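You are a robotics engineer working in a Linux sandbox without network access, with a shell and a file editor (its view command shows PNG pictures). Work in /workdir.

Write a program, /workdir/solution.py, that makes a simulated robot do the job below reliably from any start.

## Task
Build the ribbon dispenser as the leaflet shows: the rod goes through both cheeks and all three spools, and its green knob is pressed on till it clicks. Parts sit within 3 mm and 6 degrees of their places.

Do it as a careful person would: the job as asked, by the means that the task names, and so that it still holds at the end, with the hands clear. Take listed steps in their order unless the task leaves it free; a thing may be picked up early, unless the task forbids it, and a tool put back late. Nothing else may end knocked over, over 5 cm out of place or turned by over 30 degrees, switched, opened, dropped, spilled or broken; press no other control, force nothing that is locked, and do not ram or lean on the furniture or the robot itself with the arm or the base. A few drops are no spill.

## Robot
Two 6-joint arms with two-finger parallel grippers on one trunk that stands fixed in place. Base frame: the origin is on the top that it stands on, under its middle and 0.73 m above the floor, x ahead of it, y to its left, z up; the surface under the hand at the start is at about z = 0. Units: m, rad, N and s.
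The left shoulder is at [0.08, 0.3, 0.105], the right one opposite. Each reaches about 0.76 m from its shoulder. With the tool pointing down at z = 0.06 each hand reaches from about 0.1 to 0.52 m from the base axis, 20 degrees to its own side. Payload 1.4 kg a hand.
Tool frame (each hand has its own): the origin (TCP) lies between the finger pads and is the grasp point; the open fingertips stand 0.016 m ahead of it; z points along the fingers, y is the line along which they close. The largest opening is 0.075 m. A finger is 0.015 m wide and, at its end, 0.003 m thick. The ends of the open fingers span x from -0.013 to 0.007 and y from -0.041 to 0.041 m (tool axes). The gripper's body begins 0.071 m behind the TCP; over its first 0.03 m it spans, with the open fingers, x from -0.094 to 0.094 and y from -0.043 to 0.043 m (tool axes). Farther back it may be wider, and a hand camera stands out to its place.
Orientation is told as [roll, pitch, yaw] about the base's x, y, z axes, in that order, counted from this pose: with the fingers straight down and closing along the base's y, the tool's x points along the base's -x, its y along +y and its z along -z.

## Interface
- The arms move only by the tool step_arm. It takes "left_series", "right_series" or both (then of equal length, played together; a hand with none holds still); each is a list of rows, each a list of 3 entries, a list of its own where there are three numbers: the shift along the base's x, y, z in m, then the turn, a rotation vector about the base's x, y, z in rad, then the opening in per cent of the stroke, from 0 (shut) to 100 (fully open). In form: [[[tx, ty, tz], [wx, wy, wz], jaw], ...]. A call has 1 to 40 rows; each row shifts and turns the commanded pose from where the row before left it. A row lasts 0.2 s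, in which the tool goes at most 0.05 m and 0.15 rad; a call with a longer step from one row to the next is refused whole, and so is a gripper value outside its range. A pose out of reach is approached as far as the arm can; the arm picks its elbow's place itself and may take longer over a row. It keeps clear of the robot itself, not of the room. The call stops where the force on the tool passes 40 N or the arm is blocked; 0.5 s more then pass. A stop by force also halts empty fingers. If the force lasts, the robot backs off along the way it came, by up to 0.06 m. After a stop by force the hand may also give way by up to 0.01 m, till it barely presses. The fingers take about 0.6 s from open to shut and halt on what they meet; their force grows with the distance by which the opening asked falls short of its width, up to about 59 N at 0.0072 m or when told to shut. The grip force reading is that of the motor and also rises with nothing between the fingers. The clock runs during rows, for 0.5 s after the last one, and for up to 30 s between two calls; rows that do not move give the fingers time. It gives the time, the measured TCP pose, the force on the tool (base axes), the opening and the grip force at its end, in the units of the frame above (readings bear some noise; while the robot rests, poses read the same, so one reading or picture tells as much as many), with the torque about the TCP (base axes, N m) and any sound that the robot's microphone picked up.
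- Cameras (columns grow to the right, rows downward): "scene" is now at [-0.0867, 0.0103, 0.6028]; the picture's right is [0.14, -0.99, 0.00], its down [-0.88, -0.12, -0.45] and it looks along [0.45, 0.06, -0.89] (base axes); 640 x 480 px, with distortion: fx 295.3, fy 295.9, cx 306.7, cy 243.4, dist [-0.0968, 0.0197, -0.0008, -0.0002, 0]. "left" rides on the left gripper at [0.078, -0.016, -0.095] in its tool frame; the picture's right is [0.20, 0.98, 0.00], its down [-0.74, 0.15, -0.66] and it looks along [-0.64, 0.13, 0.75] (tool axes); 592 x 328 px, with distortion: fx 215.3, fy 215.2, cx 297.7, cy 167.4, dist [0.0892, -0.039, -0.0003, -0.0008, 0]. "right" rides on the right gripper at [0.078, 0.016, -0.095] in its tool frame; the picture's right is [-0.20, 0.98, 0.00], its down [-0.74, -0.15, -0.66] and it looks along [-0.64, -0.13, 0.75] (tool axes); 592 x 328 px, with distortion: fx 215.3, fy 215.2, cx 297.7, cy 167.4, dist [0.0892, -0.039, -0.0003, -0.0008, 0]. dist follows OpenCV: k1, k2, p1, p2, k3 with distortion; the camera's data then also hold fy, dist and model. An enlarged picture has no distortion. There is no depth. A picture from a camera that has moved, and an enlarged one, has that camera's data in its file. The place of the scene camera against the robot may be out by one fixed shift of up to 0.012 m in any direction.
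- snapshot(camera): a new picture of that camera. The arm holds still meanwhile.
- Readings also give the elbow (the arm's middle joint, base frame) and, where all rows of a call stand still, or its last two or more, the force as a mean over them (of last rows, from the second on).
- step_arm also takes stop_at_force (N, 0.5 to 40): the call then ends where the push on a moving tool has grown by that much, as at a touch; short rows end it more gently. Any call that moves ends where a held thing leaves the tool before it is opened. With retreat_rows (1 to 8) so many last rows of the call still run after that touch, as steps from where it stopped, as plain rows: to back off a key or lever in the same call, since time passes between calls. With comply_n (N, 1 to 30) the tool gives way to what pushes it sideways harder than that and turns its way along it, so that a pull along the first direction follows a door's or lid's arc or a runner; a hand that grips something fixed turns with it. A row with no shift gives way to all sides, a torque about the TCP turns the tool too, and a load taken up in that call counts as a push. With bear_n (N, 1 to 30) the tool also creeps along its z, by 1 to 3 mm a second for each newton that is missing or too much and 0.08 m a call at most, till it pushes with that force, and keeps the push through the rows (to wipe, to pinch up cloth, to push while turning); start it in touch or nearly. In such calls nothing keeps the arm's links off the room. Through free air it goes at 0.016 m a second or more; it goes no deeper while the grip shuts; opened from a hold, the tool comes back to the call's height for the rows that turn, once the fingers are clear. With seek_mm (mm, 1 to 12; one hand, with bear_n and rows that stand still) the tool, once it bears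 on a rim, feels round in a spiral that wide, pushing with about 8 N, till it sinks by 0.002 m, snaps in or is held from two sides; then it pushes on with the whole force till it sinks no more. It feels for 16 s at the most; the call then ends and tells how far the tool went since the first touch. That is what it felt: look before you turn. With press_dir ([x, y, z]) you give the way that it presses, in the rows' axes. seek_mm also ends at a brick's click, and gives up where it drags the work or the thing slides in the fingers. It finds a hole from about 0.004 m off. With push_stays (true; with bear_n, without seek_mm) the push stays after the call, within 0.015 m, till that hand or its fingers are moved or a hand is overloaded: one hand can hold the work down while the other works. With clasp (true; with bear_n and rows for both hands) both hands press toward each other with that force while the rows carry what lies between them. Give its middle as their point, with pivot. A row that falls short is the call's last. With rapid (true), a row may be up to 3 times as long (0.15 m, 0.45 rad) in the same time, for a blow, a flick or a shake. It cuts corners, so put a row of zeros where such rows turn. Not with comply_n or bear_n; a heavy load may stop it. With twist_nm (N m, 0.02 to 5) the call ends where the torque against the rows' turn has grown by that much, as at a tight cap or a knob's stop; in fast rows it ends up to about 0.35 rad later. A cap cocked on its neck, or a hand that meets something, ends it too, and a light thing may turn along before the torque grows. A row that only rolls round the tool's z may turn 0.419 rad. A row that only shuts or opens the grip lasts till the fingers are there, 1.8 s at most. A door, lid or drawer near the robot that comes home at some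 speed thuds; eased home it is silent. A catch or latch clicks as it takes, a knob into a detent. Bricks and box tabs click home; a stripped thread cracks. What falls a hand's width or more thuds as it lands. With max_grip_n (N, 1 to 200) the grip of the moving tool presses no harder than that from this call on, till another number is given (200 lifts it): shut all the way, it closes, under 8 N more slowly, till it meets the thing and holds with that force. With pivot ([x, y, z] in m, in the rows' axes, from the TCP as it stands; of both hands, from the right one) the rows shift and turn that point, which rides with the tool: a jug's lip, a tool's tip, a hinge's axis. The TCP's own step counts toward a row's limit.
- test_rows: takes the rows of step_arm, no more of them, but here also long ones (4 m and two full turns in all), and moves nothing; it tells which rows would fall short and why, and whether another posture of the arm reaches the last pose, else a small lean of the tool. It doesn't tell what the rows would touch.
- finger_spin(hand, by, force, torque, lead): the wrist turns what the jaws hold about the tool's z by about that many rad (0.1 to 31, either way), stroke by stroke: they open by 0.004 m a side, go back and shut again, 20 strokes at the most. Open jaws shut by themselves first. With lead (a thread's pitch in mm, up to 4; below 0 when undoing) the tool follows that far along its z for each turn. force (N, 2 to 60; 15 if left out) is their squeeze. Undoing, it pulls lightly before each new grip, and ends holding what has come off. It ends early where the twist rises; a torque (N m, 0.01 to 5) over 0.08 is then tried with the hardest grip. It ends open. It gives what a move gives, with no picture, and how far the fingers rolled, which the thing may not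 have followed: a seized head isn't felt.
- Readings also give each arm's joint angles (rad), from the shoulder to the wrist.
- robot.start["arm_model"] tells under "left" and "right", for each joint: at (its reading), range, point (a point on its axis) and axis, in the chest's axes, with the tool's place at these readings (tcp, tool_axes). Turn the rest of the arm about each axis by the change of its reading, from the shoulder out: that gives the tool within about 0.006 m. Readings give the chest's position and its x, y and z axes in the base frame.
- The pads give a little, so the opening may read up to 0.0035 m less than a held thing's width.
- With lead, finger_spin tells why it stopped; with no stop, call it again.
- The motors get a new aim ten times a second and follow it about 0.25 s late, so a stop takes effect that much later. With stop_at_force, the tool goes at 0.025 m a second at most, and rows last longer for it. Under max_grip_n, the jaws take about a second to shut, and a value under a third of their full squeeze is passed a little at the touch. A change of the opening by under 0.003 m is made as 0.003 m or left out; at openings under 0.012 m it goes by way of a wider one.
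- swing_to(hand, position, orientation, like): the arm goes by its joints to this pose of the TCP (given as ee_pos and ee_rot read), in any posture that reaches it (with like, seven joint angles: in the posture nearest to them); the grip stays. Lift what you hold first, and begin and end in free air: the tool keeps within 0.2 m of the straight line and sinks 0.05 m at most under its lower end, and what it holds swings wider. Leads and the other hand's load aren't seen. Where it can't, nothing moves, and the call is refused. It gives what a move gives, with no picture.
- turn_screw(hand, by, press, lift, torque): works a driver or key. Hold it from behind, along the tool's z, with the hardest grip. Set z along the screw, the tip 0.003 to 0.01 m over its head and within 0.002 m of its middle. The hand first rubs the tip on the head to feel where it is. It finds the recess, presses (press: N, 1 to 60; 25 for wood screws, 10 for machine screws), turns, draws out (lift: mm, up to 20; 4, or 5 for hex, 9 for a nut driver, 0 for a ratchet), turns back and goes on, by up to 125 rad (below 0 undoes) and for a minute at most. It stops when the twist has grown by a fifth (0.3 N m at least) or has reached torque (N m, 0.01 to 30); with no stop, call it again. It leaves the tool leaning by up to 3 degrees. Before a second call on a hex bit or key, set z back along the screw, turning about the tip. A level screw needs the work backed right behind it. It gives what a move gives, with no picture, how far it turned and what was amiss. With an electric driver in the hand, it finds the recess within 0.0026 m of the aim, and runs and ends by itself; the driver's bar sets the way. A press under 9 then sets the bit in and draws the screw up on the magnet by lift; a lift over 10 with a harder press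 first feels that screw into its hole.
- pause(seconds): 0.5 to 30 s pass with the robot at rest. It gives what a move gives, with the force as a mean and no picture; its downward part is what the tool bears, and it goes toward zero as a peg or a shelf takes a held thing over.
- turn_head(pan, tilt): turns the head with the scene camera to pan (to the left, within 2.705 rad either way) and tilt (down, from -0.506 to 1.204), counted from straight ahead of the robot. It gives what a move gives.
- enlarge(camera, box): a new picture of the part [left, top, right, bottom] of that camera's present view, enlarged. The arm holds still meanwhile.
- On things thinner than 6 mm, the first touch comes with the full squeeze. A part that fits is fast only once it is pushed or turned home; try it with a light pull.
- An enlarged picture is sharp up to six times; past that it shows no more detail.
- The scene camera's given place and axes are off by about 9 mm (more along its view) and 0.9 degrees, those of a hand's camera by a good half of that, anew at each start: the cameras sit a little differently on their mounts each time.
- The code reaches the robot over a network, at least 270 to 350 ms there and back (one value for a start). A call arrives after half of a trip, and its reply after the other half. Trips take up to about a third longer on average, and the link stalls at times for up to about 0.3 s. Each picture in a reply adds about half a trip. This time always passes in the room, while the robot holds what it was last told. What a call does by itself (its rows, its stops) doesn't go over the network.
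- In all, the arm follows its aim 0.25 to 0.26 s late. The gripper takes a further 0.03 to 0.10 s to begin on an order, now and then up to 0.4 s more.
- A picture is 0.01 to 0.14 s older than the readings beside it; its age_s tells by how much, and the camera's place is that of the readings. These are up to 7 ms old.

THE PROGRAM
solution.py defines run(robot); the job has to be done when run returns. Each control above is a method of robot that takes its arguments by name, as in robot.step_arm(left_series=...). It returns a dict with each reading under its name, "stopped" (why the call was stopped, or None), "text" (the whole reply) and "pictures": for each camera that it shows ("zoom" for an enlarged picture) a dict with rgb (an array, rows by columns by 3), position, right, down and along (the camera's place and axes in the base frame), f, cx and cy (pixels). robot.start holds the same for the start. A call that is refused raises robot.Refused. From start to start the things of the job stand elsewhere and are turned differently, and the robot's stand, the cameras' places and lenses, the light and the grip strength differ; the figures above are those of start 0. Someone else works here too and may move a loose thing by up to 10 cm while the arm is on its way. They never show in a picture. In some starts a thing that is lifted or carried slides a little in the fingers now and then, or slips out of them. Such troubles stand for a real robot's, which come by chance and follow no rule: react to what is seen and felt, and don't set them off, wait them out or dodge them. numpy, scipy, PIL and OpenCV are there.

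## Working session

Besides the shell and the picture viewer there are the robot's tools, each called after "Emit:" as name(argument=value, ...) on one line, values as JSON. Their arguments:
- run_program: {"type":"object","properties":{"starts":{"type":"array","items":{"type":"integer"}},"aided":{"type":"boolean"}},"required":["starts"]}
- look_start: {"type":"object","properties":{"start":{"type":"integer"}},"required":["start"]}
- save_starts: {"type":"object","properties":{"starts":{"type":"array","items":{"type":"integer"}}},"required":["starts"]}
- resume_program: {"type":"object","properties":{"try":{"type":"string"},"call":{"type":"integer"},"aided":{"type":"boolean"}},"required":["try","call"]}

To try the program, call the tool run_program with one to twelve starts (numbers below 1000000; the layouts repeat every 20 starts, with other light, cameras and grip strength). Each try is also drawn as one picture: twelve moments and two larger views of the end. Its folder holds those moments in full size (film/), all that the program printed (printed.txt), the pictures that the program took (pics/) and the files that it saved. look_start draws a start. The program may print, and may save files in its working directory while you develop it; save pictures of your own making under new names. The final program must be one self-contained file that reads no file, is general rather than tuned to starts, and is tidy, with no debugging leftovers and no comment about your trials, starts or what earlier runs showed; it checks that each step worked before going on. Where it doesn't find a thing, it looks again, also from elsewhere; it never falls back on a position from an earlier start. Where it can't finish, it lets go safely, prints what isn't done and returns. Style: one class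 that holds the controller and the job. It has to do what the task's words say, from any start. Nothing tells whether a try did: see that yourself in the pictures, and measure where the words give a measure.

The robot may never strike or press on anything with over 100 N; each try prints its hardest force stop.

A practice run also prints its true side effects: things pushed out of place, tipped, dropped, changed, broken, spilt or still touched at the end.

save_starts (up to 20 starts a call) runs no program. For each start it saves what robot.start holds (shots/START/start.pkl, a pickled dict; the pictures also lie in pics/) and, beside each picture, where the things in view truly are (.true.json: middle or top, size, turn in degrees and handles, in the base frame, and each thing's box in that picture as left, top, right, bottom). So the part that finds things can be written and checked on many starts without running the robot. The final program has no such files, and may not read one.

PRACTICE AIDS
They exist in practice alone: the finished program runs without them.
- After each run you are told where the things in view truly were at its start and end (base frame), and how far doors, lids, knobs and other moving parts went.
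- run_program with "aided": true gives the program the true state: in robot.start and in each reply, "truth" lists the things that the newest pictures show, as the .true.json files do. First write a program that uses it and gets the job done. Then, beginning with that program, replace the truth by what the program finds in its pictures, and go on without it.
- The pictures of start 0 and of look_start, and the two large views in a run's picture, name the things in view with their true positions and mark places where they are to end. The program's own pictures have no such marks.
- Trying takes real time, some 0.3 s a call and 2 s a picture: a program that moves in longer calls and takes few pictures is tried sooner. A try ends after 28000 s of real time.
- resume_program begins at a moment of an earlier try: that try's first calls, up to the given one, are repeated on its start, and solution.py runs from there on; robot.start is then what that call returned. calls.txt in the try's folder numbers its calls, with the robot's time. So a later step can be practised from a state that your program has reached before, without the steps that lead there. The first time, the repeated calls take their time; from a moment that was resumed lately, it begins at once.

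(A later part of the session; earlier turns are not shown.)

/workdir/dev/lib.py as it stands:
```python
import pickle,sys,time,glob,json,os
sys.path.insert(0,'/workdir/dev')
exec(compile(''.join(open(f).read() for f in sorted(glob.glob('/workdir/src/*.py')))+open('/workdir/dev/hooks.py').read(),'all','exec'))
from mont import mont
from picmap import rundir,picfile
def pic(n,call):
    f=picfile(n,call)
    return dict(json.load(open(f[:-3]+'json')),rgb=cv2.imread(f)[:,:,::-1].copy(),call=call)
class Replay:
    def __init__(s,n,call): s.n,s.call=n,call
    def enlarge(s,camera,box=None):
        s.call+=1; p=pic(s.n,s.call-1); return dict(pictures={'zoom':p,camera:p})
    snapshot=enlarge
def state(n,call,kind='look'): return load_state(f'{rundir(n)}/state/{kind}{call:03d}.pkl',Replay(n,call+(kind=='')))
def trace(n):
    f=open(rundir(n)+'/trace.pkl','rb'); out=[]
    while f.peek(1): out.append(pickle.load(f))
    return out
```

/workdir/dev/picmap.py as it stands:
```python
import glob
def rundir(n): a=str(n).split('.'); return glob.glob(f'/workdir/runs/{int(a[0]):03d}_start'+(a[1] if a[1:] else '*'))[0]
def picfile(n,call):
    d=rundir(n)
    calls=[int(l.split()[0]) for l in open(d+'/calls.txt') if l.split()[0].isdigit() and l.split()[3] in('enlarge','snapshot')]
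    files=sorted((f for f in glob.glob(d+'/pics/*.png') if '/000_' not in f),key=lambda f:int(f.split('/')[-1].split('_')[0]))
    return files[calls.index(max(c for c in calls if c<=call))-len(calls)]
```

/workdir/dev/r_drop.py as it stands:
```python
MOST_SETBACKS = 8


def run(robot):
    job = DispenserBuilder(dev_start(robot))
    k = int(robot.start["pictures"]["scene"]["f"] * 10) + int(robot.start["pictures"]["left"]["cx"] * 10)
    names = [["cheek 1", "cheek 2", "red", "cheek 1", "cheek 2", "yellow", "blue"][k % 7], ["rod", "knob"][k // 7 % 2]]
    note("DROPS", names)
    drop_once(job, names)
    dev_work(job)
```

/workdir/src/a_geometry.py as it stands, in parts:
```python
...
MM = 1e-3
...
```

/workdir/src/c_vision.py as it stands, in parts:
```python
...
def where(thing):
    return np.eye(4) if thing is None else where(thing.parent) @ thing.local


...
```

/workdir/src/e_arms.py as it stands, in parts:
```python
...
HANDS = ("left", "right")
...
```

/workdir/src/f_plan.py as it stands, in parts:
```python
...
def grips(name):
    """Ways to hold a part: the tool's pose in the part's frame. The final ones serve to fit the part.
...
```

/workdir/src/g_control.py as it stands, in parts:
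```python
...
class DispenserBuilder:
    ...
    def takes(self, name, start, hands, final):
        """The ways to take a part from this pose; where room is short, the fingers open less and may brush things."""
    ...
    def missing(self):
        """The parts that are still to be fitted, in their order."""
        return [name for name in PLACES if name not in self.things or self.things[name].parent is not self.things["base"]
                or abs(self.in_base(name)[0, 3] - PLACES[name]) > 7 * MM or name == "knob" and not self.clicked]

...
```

```bash
cd /workdir/dev && cat > t74.py <<'EOF'
from lib import *
for a in sys.argv[1:]:
    n,c=a.split(':'); j=state(n,int(c),''); j.grips={k:grips(k) for k in j.grips}; j.meets_body=lambda *a:False
    name=j.missing()[0]; p=where(j.things[name]); print(a,name,p[:3,3]/MM,p[2,:3],'z axis',p[:3,2])
    for t in sorted(j.takes(name,p,HANDS,False),key=lambda t:t.cost):
        tool=t.start@t.grip.pose; print('   ',t.hand,[g is t.grip for g in j.grips[name]].index(True),'%.1f'%t.cost,t.opening,tool[:3,3]/MM,tool[:3,2])
EOF
python3 t74.py 40.160:184 40.163:209 40.168:230 40.172:142; cd ..; python3 dev/build.py dev/r_drop.py
```

```text
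40.160:184 cheek 2 [19.45 64.88 17.91] [-0.99 -0.13  0.02] z axis [-0.99  0.1   0.02]
    right 19 0.5 0.062 [60.9  59.11 29.96] [-0.01  0.13 -0.99]
    right 21 1.9 0.062 [68.97 58.55 28.04] [-0.58  0.16 -0.8 ]
    left 21 2.4 0.062 [68.97 58.55 28.04] [-0.58  0.16 -0.8 ]
    right 20 3.5 0.048 [65.   59.08 27.03] [-0.35  0.16 -0.92]
    left 20 3.6 0.048 [65.   59.08 27.03] [-0.35  0.16 -0.92]
40.163:209 cheek 2 [180.48 237.56  12.29] [-0.92 -0.23 -0.33] z axis [ 0.51  0.79 -0.33]
    left 21 2.2 0.062 [154.78 202.8   39.24] [ 0.32  0.13 -0.94]
    left 20 2.8 0.062 [156.85 205.51  36.9 ] [ 0.2  -0.11 -0.97]
40.168:230 cheek 2 [ 98.68 -29.25  24.22] [-0.    0.98 -0.19] z axis [ 0.97 -0.16 -0.19]
    right 14 0.8 0.03 [ 77.65 -25.79  19.88] [-0.51  0.08 -0.86]
    left 14 1.0 0.03 [ 77.65 -25.79  19.88] [-0.51  0.08 -0.86]
    right 10 3.0 0.016 [ 82.19 -26.54  17.65] [-0.35  0.06 -0.93]
    left 10 3.6 0.016 [ 82.19 -26.54  17.65] [-0.35  0.06 -0.93]
    right 45 5.3 0.075 [ 88.87 -39.78  29.98] [ 0.03  0.82 -0.57]
    right 44 5.3 0.075 [ 88.87 -39.78  29.98] [ 0.03  0.82 -0.57]
40.172:142 cheek 2 [165.74 345.43   4.72] [-1.    0.02  0.01] z axis [ 0.76 -0.65  0.01]
    left 40 1.8 0.075 [167.43 354.43  17.99] [-0.33 -0.02 -0.95]
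    left 37 1.8 0.075 [167.43 354.43  17.99] [-0.33 -0.02 -0.95]
    left 38 1.8 0.075 [160.44 353.12  17.87] [-0.21 -0.25 -0.95]
    left 39 1.8 0.075 [160.44 353.12  17.87] [-0.21 -0.25 -0.95]
    left 21 2.0 0.062 [127.63 377.38  15.78] [ 0.45 -0.36 -0.81]
    left 36 2.0 0.075 [156.43 347.25  17.76] [ 0.04 -0.33 -0.94]
    left 41 2.0 0.075 [156.43 347.25  17.76] [ 0.04 -0.33 -0.94]
    left 42 2.4 0.075 [156.32 348.72  16.59] [ 0.06 -0.57 -0.82]
    left 47 2.4 0.075 [156.32 348.72  16.59] [ 0.06 -0.57 -0.82]
    left 43 2.5 0.075 [168.91 354.56  16.84] [-0.56 -0.04 -0.83]
    left 46 2.5 0.075 [168.91 354.56  16.84] [-0.56 -0.04 -0.83]
    left 44 2.5 0.075 [161.4  354.24  16.71] [-0.36 -0.43 -0.83]
    left 45 2.5 0.075 [161.4  354.24  16.71] [-0.36 -0.43 -0.83]
    left 19 4.5 0.048 [133.82 372.12  17.58] [ 0.02  0.01 -1.  ]
2279 lines
```

```bash
cd /workdir && ls && wc -l src/*.py solution.py && cat dev/r_drop.py && cat dev/r_a.py && cat dev/s.sh && cat dev/build.py
```

```text
bak
bench
dev
lb
my
old
pics
runs
shots
solution.py
src
start0
   133 src/a_geometry.py
   105 src/b_shapes.py
   341 src/c_vision.py
   207 src/d_find.py
    83 src/e_arms.py
   170 src/f_plan.py
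  1046 src/g_control.py
  2279 solution.py
  4364 total
MOST_SETBACKS = 8


def run(robot):
    job = DispenserBuilder(dev_start(robot))
    k = int(robot.start["pictures"]["scene"]["f"] * 10) + int(robot.start["pictures"]["left"]["cx"] * 10)
    names = [["cheek 1", "cheek 2", "red", "cheek 1", "cheek 2", "yellow", "blue"][k % 7], ["rod", "knob"][k // 7 % 2]]
    note("DROPS", names)
    drop_once(job, names)
    dev_work(job)
MOST_SETBACKS = 6


def run(robot):
    dev_work(DispenserBuilder(dev_start(robot)))
#!/bin/bash
# s.sh RUN [pattern] [width]: summary of all starts of a run
for d in /workdir/runs/$1*; do echo "== $(basename $d)"; grep -E "${2:-TROUBLE|FINAL|FOUND|STOP|heard|station}" $d/log.txt | sed -E 's/ (red|yellow|blue):[^)]*\)//g; s/ +/ /g' | cut -c1-${3:-220}; grep -A30 Traceback $d/printed.txt | tail -4; done
"""build.py [tail.py]: development build (with hooks); build.py final: the clean file."""
import glob,sys,re,dis,builtins,ast
src=''.join(open(f).read() for f in sorted(glob.glob('/workdir/src/*.py')))
if sys.argv[1:]==['final']:
    src=re.sub(r'(?m)^ *(note|checkpoint)\(.*\n','',src)
else:
    src+=open('/workdir/dev/hooks.py').read()+'\n\n'+open(sys.argv[1]).read()
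code=compile(src,'s','exec'); g={}; exec(code,g)
def walk(c):
    for i in dis.get_instructions(c):
        if i.opname=='LOAD_GLOBAL': assert i.argval in g or hasattr(builtins,i.argval),('undefined',i.argval,c.co_name)
    for k in c.co_consts:
        if hasattr(k,'co_code'): walk(k)
walk(code)
import inspect
tree=ast.parse(src); cls=g['DispenserBuilder']
stored={n.attr for n in ast.walk(tree) if isinstance(n,ast.Attribute) and isinstance(n.ctx,ast.Store)}
for n in ast.walk(tree):
    if isinstance(n,ast.Attribute) and getattr(n.value,'id','')=='self': assert n.attr in stored or hasattr(cls,n.attr),('no attr',n.attr)
    if isinstance(n,ast.Call) and not any(isinstance(a,ast.Starred) for a in n.args) and all(k.arg for k in n.keywords):
        f,extra=None,0
        if isinstance(n.func,ast.Name) and inspect.isfunction(g.get(n.func.id)): f=g[n.func.id]
        if isinstance(n.func,ast.Attribute) and getattr(n.func.value,'id','') in('self','job') and hasattr(cls,n.func.attr): f,extra=getattr(cls,n.func.attr),1
        if f:
            try: inspect.signature(f).bind(*[0]*(len(n.args)+extra),**{k.arg:0 for k in n.keywords})
            except TypeError as e: raise SystemExit(f'bad call line {n.lineno}: {ast.unparse(n)} {e}')
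open('/workdir/solution.py','w').write(src); print(src.count('\n'),'lines')
```

```bash
cd /workdir && cat dev/hooks.py
```

```text
# ================================================================ development hooks
import pickle as _pickle, time as _time, os as _os
np.set_printoptions(precision=2, suppress=True, linewidth=220)
DEV = SimpleNamespace(log=None, calls=0, t=0.0, truth={}, job=None, quiet=False, drop=None)
TRUE_NAMES = {"dispenser base": "base", "dispenser rod": "rod", "end knob": "knob", "red ribbon spool": "red",
              "yellow ribbon spool": "yellow", "blue ribbon spool": "blue", "slotted rack": "rack"}


def note(*a):
    if DEV.log is None:
        print(*a)
    else:
        print(f"[{DEV.calls} {DEV.t:.0f}]", *a, file=DEV.log, flush=True)


def show(tw):
    return "(%.1f %.1f %.1f | %.1f %.1f %.1f)" % (*(tw[:3] / MM), *(tw[3:] / DEG))


def draw(view, things, scene, s=1):
    im = cv2.resize(view.rgb, None, fx=s, fy=s, interpolation=cv2.INTER_CUBIC)
    for t in things:
        e = visible_edges(view, [t], scene, 3, 1500)
        if not len(e.points):
            continue
        off, cl = find_edges(view, e, 2.5)
        for p, o, c in zip(e.pixels, off, cl):
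            q = ((p + .5) * s - .5) * 16
            cv2.circle(im, (int(q[0]), int(q[1])), 12, (0, 255, 255) if abs(o) < 1.3 and c > .2 else (255, 0, 255), -1, cv2.LINE_AA, 4)
    return im


class Spy:
    def __init__(s, robot):
        s._r, s.start, s.Refused = robot, robot.start, robot.Refused
        s._truth(robot.start)

    def _truth(s, r):
        if r.get("truth"):
            d = {}
            for t in r["truth"]:
                d.setdefault(TRUE_NAMES.get(t["name"], t["name"]), []).append(dict(t, call=DEV.calls))
            DEV.truth.update(d)

    def __getattr__(s, name):
        def call(**k):
            cut = name == "step_arm" and DEV.drop is not None and DEV.drop(k)
            r = getattr(s._r, name)(**k)
            if cut:
                r["stopped"] = "injected drop"
            DEV.calls += 1
            DEV.t = r.get("t", DEV.t)
            s._truth(r)
            with open("trace.pkl", "ab") as f:
                _pickle.dump((DEV.calls, name, k, {a: b for a, b in r.items() if a != "pictures"}), f)
            for p in r.get("pictures", {}).values():
                p["call"] = DEV.calls
            if name == "test_rows" and "every row" not in r["text"]:
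                note("  test", r["text"][:200])
            if name == "step_arm":
                opts = {a: b for a, b in k.items() if "series" not in a}
                hands = [h for h in HANDS if h + "_series" in k]
                extra = [l for l in r["text"].split("\n") if l.strip() and l.split(":")[0] not in r]
                extra += ["STOP " + l[45:] for l in r["text"].split("\n") if "out of reach" in l]
                extra += [f"{a}: {b}" for a, b in r.items() if not a.startswith(("left", "right", "chest", "head", "t", "pictures", "stopped"))]
                note("  step", len(k[hands[0] + "_series"]), opts or "", *["%s %s F%s g%.1f/%.0f" % (h[0], np.array(r[h + "_ee_pos"]) * 1e3, np.array(r[h + "_ft_force"]), r[h + "_finger_gap"] * 1e3, r[h + "_grasp_force"]) for h in hands],
                     "STOP " + r["stopped"] if r["stopped"] else "", *extra)
            return r
        return call


_make_view = make_view


def make_view(picture, camera):
    v = _make_view(picture, camera)
    v.call = picture.get("call", 0)
    return v


MIDDLE = {"rod": (-76, 0, 0), "base": (0, 0, 17.5), "rod rest": (0, 0, 12), "spool rest": (0, 0, 9), "rack": (0, 0, 7.5), "cheek 1": (0, 0, -7.9), "cheek 2": (0, 0, -7.9)}


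def trace_text(e):
    import traceback
    return '' if isinstance(e, RuntimeError) else traceback.format_exc()


def versus(thing, age=3):
    ts = DEV.truth.get("dispenser cheek" if thing.name in CHEEKS else thing.name)
    if not ts or DEV.calls - ts[0]["call"] > age:
        return ""
    p = apply(where(thing), np.array(MIDDLE.get(thing.name, (0, 0, 0))) * MM)
    t = min(ts, key=lambda t: np.linalg.norm(p - t["centre"]))
    extra = " y%.1f" % wrap(heading(where(thing)[:3, 0]) / DEG - t["yaw"], 360 if thing.name == "base" else 90) if thing.name in (*BOARDS, *CHEEKS) else ""
    return "(%.1f %.1f %.1f%s%s)" % (*((p - t["centre"]) / MM), extra, " t%d" % t["tilt"] if t["tilt"] % 90 else "")


def fit_report(views, things, scene):
    if DEV.log is not None:
        for v in views:
            cv2.imwrite(f"fit/{v.call:03d}.jpg", draw(v, things, scene)[:, :, ::-1], [cv2.IMWRITE_JPEG_QUALITY, 88])
    return " ".join(["  fit", ",".join(f"{v.camera.name[0]}{v.call}" for v in views), *["%s:%s%s" % (t.name.replace("cheek ", "c"), ",".join("%d" % (100 * a / b) if b > 9 else "-" for a, b in t.seen_by.values()), versus(t)) for t in things]])


def dump_state(job, path, extra=None):
    for v in job.stand.views * (job.overview is not None):
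        v.layers.clear(); v.smooth = v.rgb = None
    if job.overview is not None:
        job.overview.layers.clear()
    names = {id(v): k for k, v in job.shapes.items() if isinstance(k, str)}
    with open(path, "wb") as f:
        p = _pickle.Pickler(f); p.persistent_id = lambda o: names.get(id(o))
        p.dump(dict({k: v for k, v in job.__dict__.items() if k not in ("robot", "shapes") + ("overview",) * ("look" in path)}, extra=extra))


def load_state(path, robot=None):
    job = DispenserBuilder.__new__(DispenserBuilder)
    if not hasattr(DEV, "shapes"):
        DEV.shapes = all_shapes()
    job.shapes, job.robot = dict(DEV.shapes), robot
    u = _pickle.Unpickler(open(path, "rb")); u.persistent_load = job.shapes.get
    job.__dict__.update(u.load())
    return job


def checkpoint(job, tag):
    if DEV.log is not None:
        dump_state(job, f"state/{DEV.calls:03d}.pkl")
    note("CHECKPOINT", tag)


_look = DispenserBuilder.look


def _logged_look(self, *a, **k):
    if DEV.log is not None:
        dump_state(self, f"state/look{DEV.calls + 1:03d}.pkl", (a, k))
    return _look(self, *a, **k)


DispenserBuilder.look = _logged_look


def dev_start(robot):
    DEV.log = open("log.txt", "w")
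    _os.makedirs("fit", exist_ok=True); _os.makedirs("state", exist_ok=True)
    return Spy(robot)


def resumed(robot, run, call):
    import glob
    DEV.calls = call
    return load_state(glob.glob(f"/workdir/runs/{run}*")[0] + f"/state/{call:03d}.pkl", dev_start(robot))


def drop_once(job, names, seed=0):
    """Opens the fingers in the first long carry of each of these parts."""
    left, rng = list(names), np.random.default_rng(seed + int(job.robot.start["left_ee_pos"][0] * 1e4) + int(job.robot.start["pictures"]["scene"]["f"] * 10))

    def drop(k):
        for h in HANDS:
            rows, load = k.get(h + "_series"), job.hands[h].load
            if rows and load is not None and load.name in left:
                way = np.linalg.norm(np.cumsum([r[0][:2] for r in rows], 0), axis=1)
                if way[-1] > 0.05:
                    i = int(np.argmax(way > min(rng.choice([0.002, 0.015, 0.04, rng.uniform(0, way[-1])]), way[-1] - 0.005)))
                    left.remove(load.name)
                    note("DROP", load.name, i)
                    k[h + "_series"] = rows[:i] + [[r[0], r[1], 100.0] for r in rows[i:i + 2]] + [[[0, 0, 0], [0, 0, 0], j] for j in (100.0, 0.0)]
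                    return True
    DEV.drop = drop


def dev_work(job):
    try:
        job.work()
    except Exception as e:
        note("TROUBLE CRASH", repr(e), trace_text(e))
        print("CRASH", repr(e))
```

Emit:
run_program(starts=[200,201,202,203], aided=true)

```text
start 200: the program ran to its end; ended at 1289 s after 765 calls; force stops 0; side effects: none; picture: runs/043_start200/film.png
truly, at the start (base frame, m): dispenser base middle [0.227, -0.079, 0.018], turned 2.0 degrees; red ribbon spool middle [0.356, 0.065, 0.036], turned 90.0 degrees; yellow ribbon spool middle [0.357, 0.181, 0.036], turned 90.0 degrees; blue ribbon spool middle [0.357, 0.125, 0.036], turned 90.0 degrees; dispenser cheek middle [0.073, 0.086, 0.037], turned 31.0 degrees; dispenser cheek middle [0.117, 0.113, 0.037], turned 31.0 degrees; dispenser rod middle [0.279, -0.241, 0.023], turned -53.0 degrees; end knob middle [0.198, -0.208, 0.022], turned 130.0 degrees; letter l type block middle [0.27, 0.269, 0.012], turned -75.0 degrees; letter a type block middle [0.247, 0.338, 0.012], turned -71.0 degrees; dispenser leaflet middle [0.531, -0.163, 0.133], turned -88.0 degrees; rod rest middle [0.257, -0.253, 0.012], turned -56.0 degrees; letter u type block middle [0.292, 0.44, 0.012], turned -157.0 degrees; spool rest middle [0.357, 0.121, 0.009], turned -90.0 degrees; lock wedge middle [0.18, 0.265, 0.011], turned -77.0 degrees; letter t type block middle [0.167, 0.334, 0.012], turned -96.0 degrees
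truly, at the end (base frame, m): dispenser base middle [0.217, 0.024, 0.018], turned -89.0 degrees; red ribbon spool middle [0.216, 0.058, 0.048], turned -179.0 degrees; yellow ribbon spool middle [0.217, 0.017, 0.048], turned -177.0 degrees; blue ribbon spool middle [0.218, -0.017, 0.048], turned -179.0 degrees; dispenser cheek middle [0.219, -0.042, 0.04], turned -89.0 degrees; dispenser cheek middle [0.215, 0.089, 0.04], turned 91.0 degrees; dispenser rod middle [0.217, 0.019, 0.048], turned -179.0 degrees; end knob middle [0.215, 0.107, 0.048], turned -179.0 degrees; letter a type block middle [0.247, 0.338, 0.012], turned -71.0 degrees; letter t type block middle [0.167, 0.334, 0.012], turned -96.0 degrees; letter u type block middle [0.292, 0.44, 0.012], turned -157.0 degrees; lock wedge middle [0.18, 0.265, 0.011], turned -77.0 degrees; letter l type block middle [0.27, 0.269, 0.012], turned -75.0 degrees; letter h type block middle [0.293, 0.53, 0.012], turned -93.0 degrees; rod rest middle [0.257, -0.253, 0.012], turned -57.0 degrees; type leaflet middle [0.506, 0.559, 0.133], turned -87.0 degrees
Setback: the blue has left the hand.
Setback: the blue does not go into its place.
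Setback: the yellow is not where it was.
Setback: the yellow is not where it was.
Setback: the rod has left the hand.
Setback: the fingers missed the rod.
The dispenser is built.

start 201: the program ran to its end; ended at 866 s after 528 calls; force stops 0; side effects: none; picture: runs/043_start201/film.png
truly, at the start (base frame, m): dispenser base middle [0.187, 0.053, 0.018], turned -168.0 degrees; red ribbon spool middle [0.363, 0.119, 0.036], turned 82.0 degrees; yellow ribbon spool middle [0.38, 0.234, 0.036], turned 82.0 degrees; blue ribbon spool middle [0.372, 0.179, 0.036], turned 82.0 degrees; dispenser cheek middle [0.241, 0.211, 0.037], turned 33.0 degrees; dispenser cheek middle [0.284, 0.239, 0.037], turned 33.0 degrees; dispenser rod middle [0.385, -0.131, 0.023], turned -106.0 degrees; end knob middle [0.364, -0.046, 0.022], turned 77.0 degrees; spool rest middle [0.371, 0.175, 0.009], turned -98.0 degrees; slotted rack middle [0.263, 0.225, 0.008], turned -57.0 degrees; letter l type block middle [0.386, 0.463, 0.012], turned -84.0 degrees; rod rest middle [0.363, -0.12, 0.012], turned -110.0 degrees; lock wedge middle [0.296, 0.472, 0.011], turned -86.0 degrees; letter a type block middle [0.372, 0.535, 0.012], turned -80.0 degrees; letter t type block middle [0.293, 0.542, 0.012], turned -105.0 degrees; dispenser leaflet middle [0.593, 0.059, 0.133], turned -95.0 degrees
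truly, at the end (base frame, m): dispenser base middle [0.222, 0.017, 0.018], turned -90.0 degrees; red ribbon spool middle [0.221, 0.051, 0.048], turned -81.0 degrees; yellow ribbon spool middle [0.222, 0.011, 0.048], turned -108.0 degrees; blue ribbon spool middle [0.222, -0.023, 0.048], turned 0.0 degrees; dispenser cheek middle [0.222, -0.049, 0.04], turned 90.0 degrees; dispenser cheek middle [0.221, 0.083, 0.04], turned -90.0 degrees; dispenser rod middle [0.222, 0.01, 0.048], turned -180.0 degrees; end knob middle [0.221, 0.098, 0.048], turned 0.0 degrees; lock wedge middle [0.296, 0.472, 0.011], turned -86.0 degrees; letter t type block middle [0.293, 0.542, 0.012], turned -105.0 degrees; letter l type block middle [0.386, 0.463, 0.012], turned -84.0 degrees; slotted rack middle [0.262, 0.224, 0.008], turned -57.0 degrees; letter a type block middle [0.372, 0.535, 0.012], turned -80.0 degrees; spool rest middle [0.371, 0.175, 0.009], turned -98.0 degrees; letter u type block middle [0.432, 0.629, 0.012], turned -166.0 degrees; rod rest middle [0.364, -0.12, 0.012], turned -110.0 degrees
Setback: the cheek 1 has left the hand.
Setback: the knob has left the hand.
The dispenser is built.

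start 202: the program ran to its end; ended at 809 s after 495 calls; force stops 0; side effects: none; picture: runs/043_start202/film.png
truly, at the start (base frame, m): dispenser base middle [0.239, 0.089, 0.018], turned 20.0 degrees; red ribbon spool middle [0.387, 0.17, 0.036], turned 92.0 degrees; yellow ribbon spool middle [0.383, 0.286, 0.036], turned 92.0 degrees; blue ribbon spool middle [0.385, 0.23, 0.036], turned 92.0 degrees; dispenser cheek middle [0.242, 0.229, 0.037], turned 22.0 degrees; dispenser cheek middle [0.29, 0.249, 0.037], turned 22.0 degrees; dispenser rod middle [0.338, -0.146, 0.023], turned -94.0 degrees; end knob middle [0.299, -0.067, 0.022], turned 89.0 degrees; spool rest middle [0.385, 0.226, 0.009], turned -88.0 degrees; letter l type block middle [0.331, 0.414, 0.012], turned -77.0 degrees; slotted rack middle [0.266, 0.239, 0.008], turned -68.0 degrees; rod rest middle [0.314, -0.14, 0.012], turned -98.0 degrees; letter a type block middle [0.309, 0.483, 0.012], turned -73.0 degrees; dispenser leaflet middle [0.556, 0.045, 0.133], turned -86.0 degrees; letter u type block middle [0.357, 0.584, 0.012], turned -159.0 degrees; letter h type block middle [0.36, 0.674, 0.012], turned -95.0 degrees
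truly, at the end (base frame, m): dispenser base middle [0.214, 0.019, 0.018], turned -90.0 degrees; red ribbon spool middle [0.214, 0.054, 0.048], turned -10.0 degrees; yellow ribbon spool middle [0.214, 0.014, 0.048], turned -65.0 degrees; blue ribbon spool middle [0.214, -0.021, 0.048], turned 0.0 degrees; dispenser cheek middle [0.214, -0.047, 0.04], turned 90.0 degrees; dispenser cheek middle [0.214, 0.085, 0.04], turned 90.0 degrees; dispenser rod middle [0.214, 0.014, 0.048], turned 0.0 degrees; end knob middle [0.214, 0.102, 0.048], turned 180.0 degrees; lock wedge middle [0.241, 0.412, 0.011], turned -79.0 degrees; letter t type block middle [0.229, 0.481, 0.012], turned -98.0 degrees; letter l type block middle [0.331, 0.414, 0.012], turned -77.0 degrees; letter a type block middle [0.309, 0.483, 0.012], turned -73.0 degrees; slotted rack middle [0.266, 0.239, 0.008], turned -68.0 degrees; letter u type block middle [0.357, 0.584, 0.012], turned -159.0 degrees; spool rest middle [0.385, 0.226, 0.009], turned -88.0 degrees; rod rest middle [0.312, -0.139, 0.012], turned -97.0 degrees
Setback: the blue has left the hand.
Setback: the knob has left the hand.
The dispenser is built.

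start 203: the program ran to its end; ended at 764 s after 460 calls; force stops 0; side effects: none; picture: runs/043_start203/film.png
truly, at the start (base frame, m): dispenser base middle [0.186, 0.002, 0.018], turned 51.0 degrees; red ribbon spool middle [0.328, 0.166, 0.036], turned 83.0 degrees; yellow ribbon spool middle [0.342, 0.281, 0.036], turned 83.0 degrees; blue ribbon spool middle [0.335, 0.225, 0.036], turned 83.0 degrees; dispenser cheek middle [0.157, 0.181, 0.037], turned 4.0 degrees; dispenser cheek middle [0.209, 0.185, 0.037], turned 4.0 degrees; dispenser rod middle [0.383, -0.165, 0.023], turned -76.0 degrees; end knob middle [0.322, -0.102, 0.022], turned 107.0 degrees; spool rest middle [0.335, 0.221, 0.009], turned -97.0 degrees; rod rest middle [0.358, -0.167, 0.012], turned -79.0 degrees; letter l type block middle [0.263, 0.394, 0.012], turned -75.0 degrees; letter a type block middle [0.239, 0.463, 0.012], turned -71.0 degrees; slotted rack middle [0.183, 0.183, 0.008], turned -86.0 degrees; dispenser leaflet middle [0.524, 0.041, 0.133], turned -85.0 degrees; letter t type block middle [0.159, 0.458, 0.012], turned -96.0 degrees; letter u type block middle [0.283, 0.566, 0.012], turned -157.0 degrees
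truly, at the end (base frame, m): dispenser base middle [0.223, 0.017, 0.018], turned -90.0 degrees; red ribbon spool middle [0.223, 0.051, 0.048], turned -180.0 degrees; yellow ribbon spool middle [0.223, 0.011, 0.048], turned -135.0 degrees; blue ribbon spool middle [0.223, -0.023, 0.048], turned 0.0 degrees; dispenser cheek middle [0.223, -0.049, 0.04], turned 90.0 degrees; dispenser cheek middle [0.223, 0.082, 0.04], turned 90.0 degrees; dispenser rod middle [0.223, 0.01, 0.048], turned -180.0 degrees; end knob middle [0.223, 0.098, 0.048], turned -180.0 degrees; lock wedge middle [0.173, 0.389, 0.011], turned -77.0 degrees; letter l type block middle [0.263, 0.394, 0.012], turned -75.0 degrees; letter a type block middle [0.239, 0.463, 0.012], turned -71.0 degrees; letter t type block middle [0.159, 0.458, 0.012], turned -96.0 degrees; letter u type block middle [0.283, 0.566, 0.012], turned -157.0 degrees; spool rest middle [0.335, 0.221, 0.009], turned -97.0 degrees; slotted rack middle [0.185, 0.183, 0.008], turned -85.0 degrees; rod rest middle [0.359, -0.167, 0.012], turned -79.0 degrees
Setback: the red has left the hand.
Setback: the knob has left the hand.
The dispenser is built.
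```

```bash
cd /workdir && cp -r src bak/src_run043 && dev/s.sh 043 "TROUBLE|FINAL|FOUND|STOP|heard|DROP" 200
```

```text
== 043_start200
[0 0] DROPS ['blue', 'rod']
[175 336] DROP blue 3
[176 341] step 7 l [325.5 83.6 139.9] F[-1.7 0.6 -1.4] g0.0/46 STOP injected drop
[176 341] TROUBLE RuntimeError('the blue has left the hand') 
[193 355] FOUND blue scene 0.82 None [343.41 116.96 25.58] [ 0.97 0.23 -0.05] (-1.6 -0.0 0.6 t166)
[258 500] TROUBLE RuntimeError('the blue does not go into its place') 
[288 547] FOUND yellow scene 0.68 None [214.35 22.16 56.06] [ 0.48 0.75 -0.45] (-1.7 0.2 2.1 t61)
[298 547] FOUND red scene 0.71 base [214.91 59.17 48.48] [ 0.07 -0. 1. ] (-1.1 0.2 -0.5 t85)
[313 603] TROUBLE RuntimeError('the yellow is not where it was') 
[335 647] TROUBLE RuntimeError('the yellow is not where it was') 
[384 724] FOUND red scene 0.76 base [214.59 57.4 47.94] [0. 0. 1.] (-1.4 0.4 -0.1)
[454 834] DROP rod 4
[455 838] step 8 r [ 321.1 -231.4 132.4] F[-1.4 -1.4 0.1] g0.0/43 STOP injected drop
[455 838] TROUBLE RuntimeError('the rod has left the hand') 
[472 852] FOUND rod scene 0.82 None [ 420.46 -131.27 12.21] [ 0.03 0.95 -0.32] (-1.8 -0.2 0.7 t93)
[523 922] TROUBLE RuntimeError('the fingers missed the rod') 
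[747 1248] step 3 l [214.2 96.6 70.9] F[-0.3 10.6 -1.3] g22.8/59 r [215.2 -53.5 63.3] F[ -0.7 -10.4 -0.9] g22.5/59 heard: snap
[765 1289] FINAL cheek 1(0.2 -0.0 0.4 | 0.0 0.2 -0.0) cheek 2(0.1 -0.1 -0.1 | 0.0 -0.1 0.2) red(-0.3 -0.0 -0.1 | 0.0 -0.1 0.2) yellow(0.2 0.0 -0.2 | 0.0 0.0 0.0) blue(0.8 0.0 -0.1 | 0.0 -0.4 0.8) rod(
== 043_start201
[0 0] DROPS ['cheek 1', 'knob']
[47 76] DROP cheek 1 5
[48 81] step 9 l [261.1 176.4 140.9] F[-1. 0.6 -0.2] g0.0/11 STOP injected drop
[48 81] TROUBLE RuntimeError('the cheek 1 has left the hand') 
[65 94] FOUND cheek 1 scene 0.86 None [223.38 133.99 5.16] [ 1. -0.01 0.02] (-2.3 -0.2 1.0 y38.1)
[364 603] FOUND knob scene 0.74 rod rest [362.73 -46. 22.17] [ 0.01 -0. 1. ] (-1.3 0.0 0.2)
[384 643] DROP knob 2
[385 646] step 6 l [343.3 0.3 136.6] F[ 1.9 -0.9 -0.4] g0.0/39 STOP injected drop
[385 646] TROUBLE RuntimeError('the knob has left the hand') 
[402 660] FOUND knob scene 0.74 None [359.38 25.03 11.08] [-1. 0. -0.01] (-1.6 0.0 0.1)
[509 824] step 3 l [220.8 99.9 61. ] F[-1. 16.9 3. ] g22.2/56 r [219.8 -59.6 61.7] F[ 1.1 -16.4 0.2] g22.6/56 heard: snap
[528 866] FINAL cheek 1(0.2 0.2 0.3 | 0.0 -0.1 -0.1) cheek 2(-0.0 -0.1 0.3 | 0.0 -0.2 -0.1) red(-1.0 0.3 0.0 | 0.0 0.7 -1.4) yellow(-0.1 0.0 -0.3 | 0.0 0.2 -0.3) blue(0.2 -0.0 0.2 | 0.0 -0.0 -0.1) rod
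== 043_start202
[0 0] DROPS ['blue', 'knob']
[175 327] DROP blue 3
[176 331] step 7 l [375.4 192.3 140.1] F[-1.1 1. -1.6] g0.0/38 STOP injected drop
[176 331] TROUBLE RuntimeError('the blue has left the hand') 
[192 344] FOUND blue scene 0.9 spool rest [383.27 230.74 35.88] [0. 0. 1.] (-1.7 -0.3 -0.1)
[361 600] DROP knob 2
[362 603] step 6 l [297. -35.9 125.1] F[0.6 0.3 0. ] g0.0/38 STOP injected drop
[362 603] TROUBLE RuntimeError('the knob has left the hand') 
[379 618] FOUND knob scene 0.8 None [299.85 -63.8 22.85] [ 0.51 0.71 -0.48] (-1.1 0.2 -1.2 t120)
[478 770] step 3 l [217.8 100.5 60.4] F[ 0.4 7.1 -0.6] g22.7/51 r [212.7 -69.3 53.7] F[ 0. -7.7 -0.4] g22.7/51 heard: snap
[495 809] FINAL cheek 1(-0.1 -0.2 0.4 | 0.0 0.3 -0.2) cheek 2(0.1 0.0 -0.0 | 0.0 0.0 0.1) red(-0.5 0.1 -0.1 | 0.0 -0.0 0.2) yellow(-0.4 0.1 0.0 | 0.0 0.1 -0.1) blue(0.6 -0.0 0.1 | 0.0 -0.2 0.4) rod(0.
== 043_start203
[0 0] DROPS ['red', 'knob']
[114 209] DROP red 4
[115 214] step 8 l [299.8 127.8 140.3] F[ 0.1 -0.7 -0.7] g0.0/0 STOP injected drop
[115 214] TROUBLE RuntimeError('the red has left the hand') 
[131 227] FOUND red scene 0.88 spool rest [326.49 155.29 36.02] [0. 0. 1.] (-0.5 0.3 0.0)
[366 602] DROP knob 2
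[367 604] step 6 l [324. -58.1 122.2] F[-0.9 -1. 0.1] g0.0/40 STOP injected drop
[367 604] TROUBLE RuntimeError('the knob has left the hand') 
[384 620] FOUND knob scene 0.71 None [417.89 -24.39 12. ] [-0. 0.88 -0.48] (-0.1 -0.4 0.0)
[442 724] step 3 l [230.5 102.1 56.4] F[-0.5 11.4 1.6] g22.2/52 r [224.4 -67.2 57.6] F[ -0.6 -10.3 -2.1] g22.4/52 heard: snap
[460 764] FINAL cheek 1(0.2 0.1 0.4 | 0.0 0.1 -0.1) cheek 2(-0.2 0.1 -0.1 | 0.0 0.0 -0.2) red(-0.4 -0.1 0.3 | 0.0 -0.1 0.2) yellow(-0.5 -0.1 -0.2 | 0.0 0.1 -0.1) blue(-0.1 -0.1 0.1 | 0.0 -0.4 0.7) rod
```

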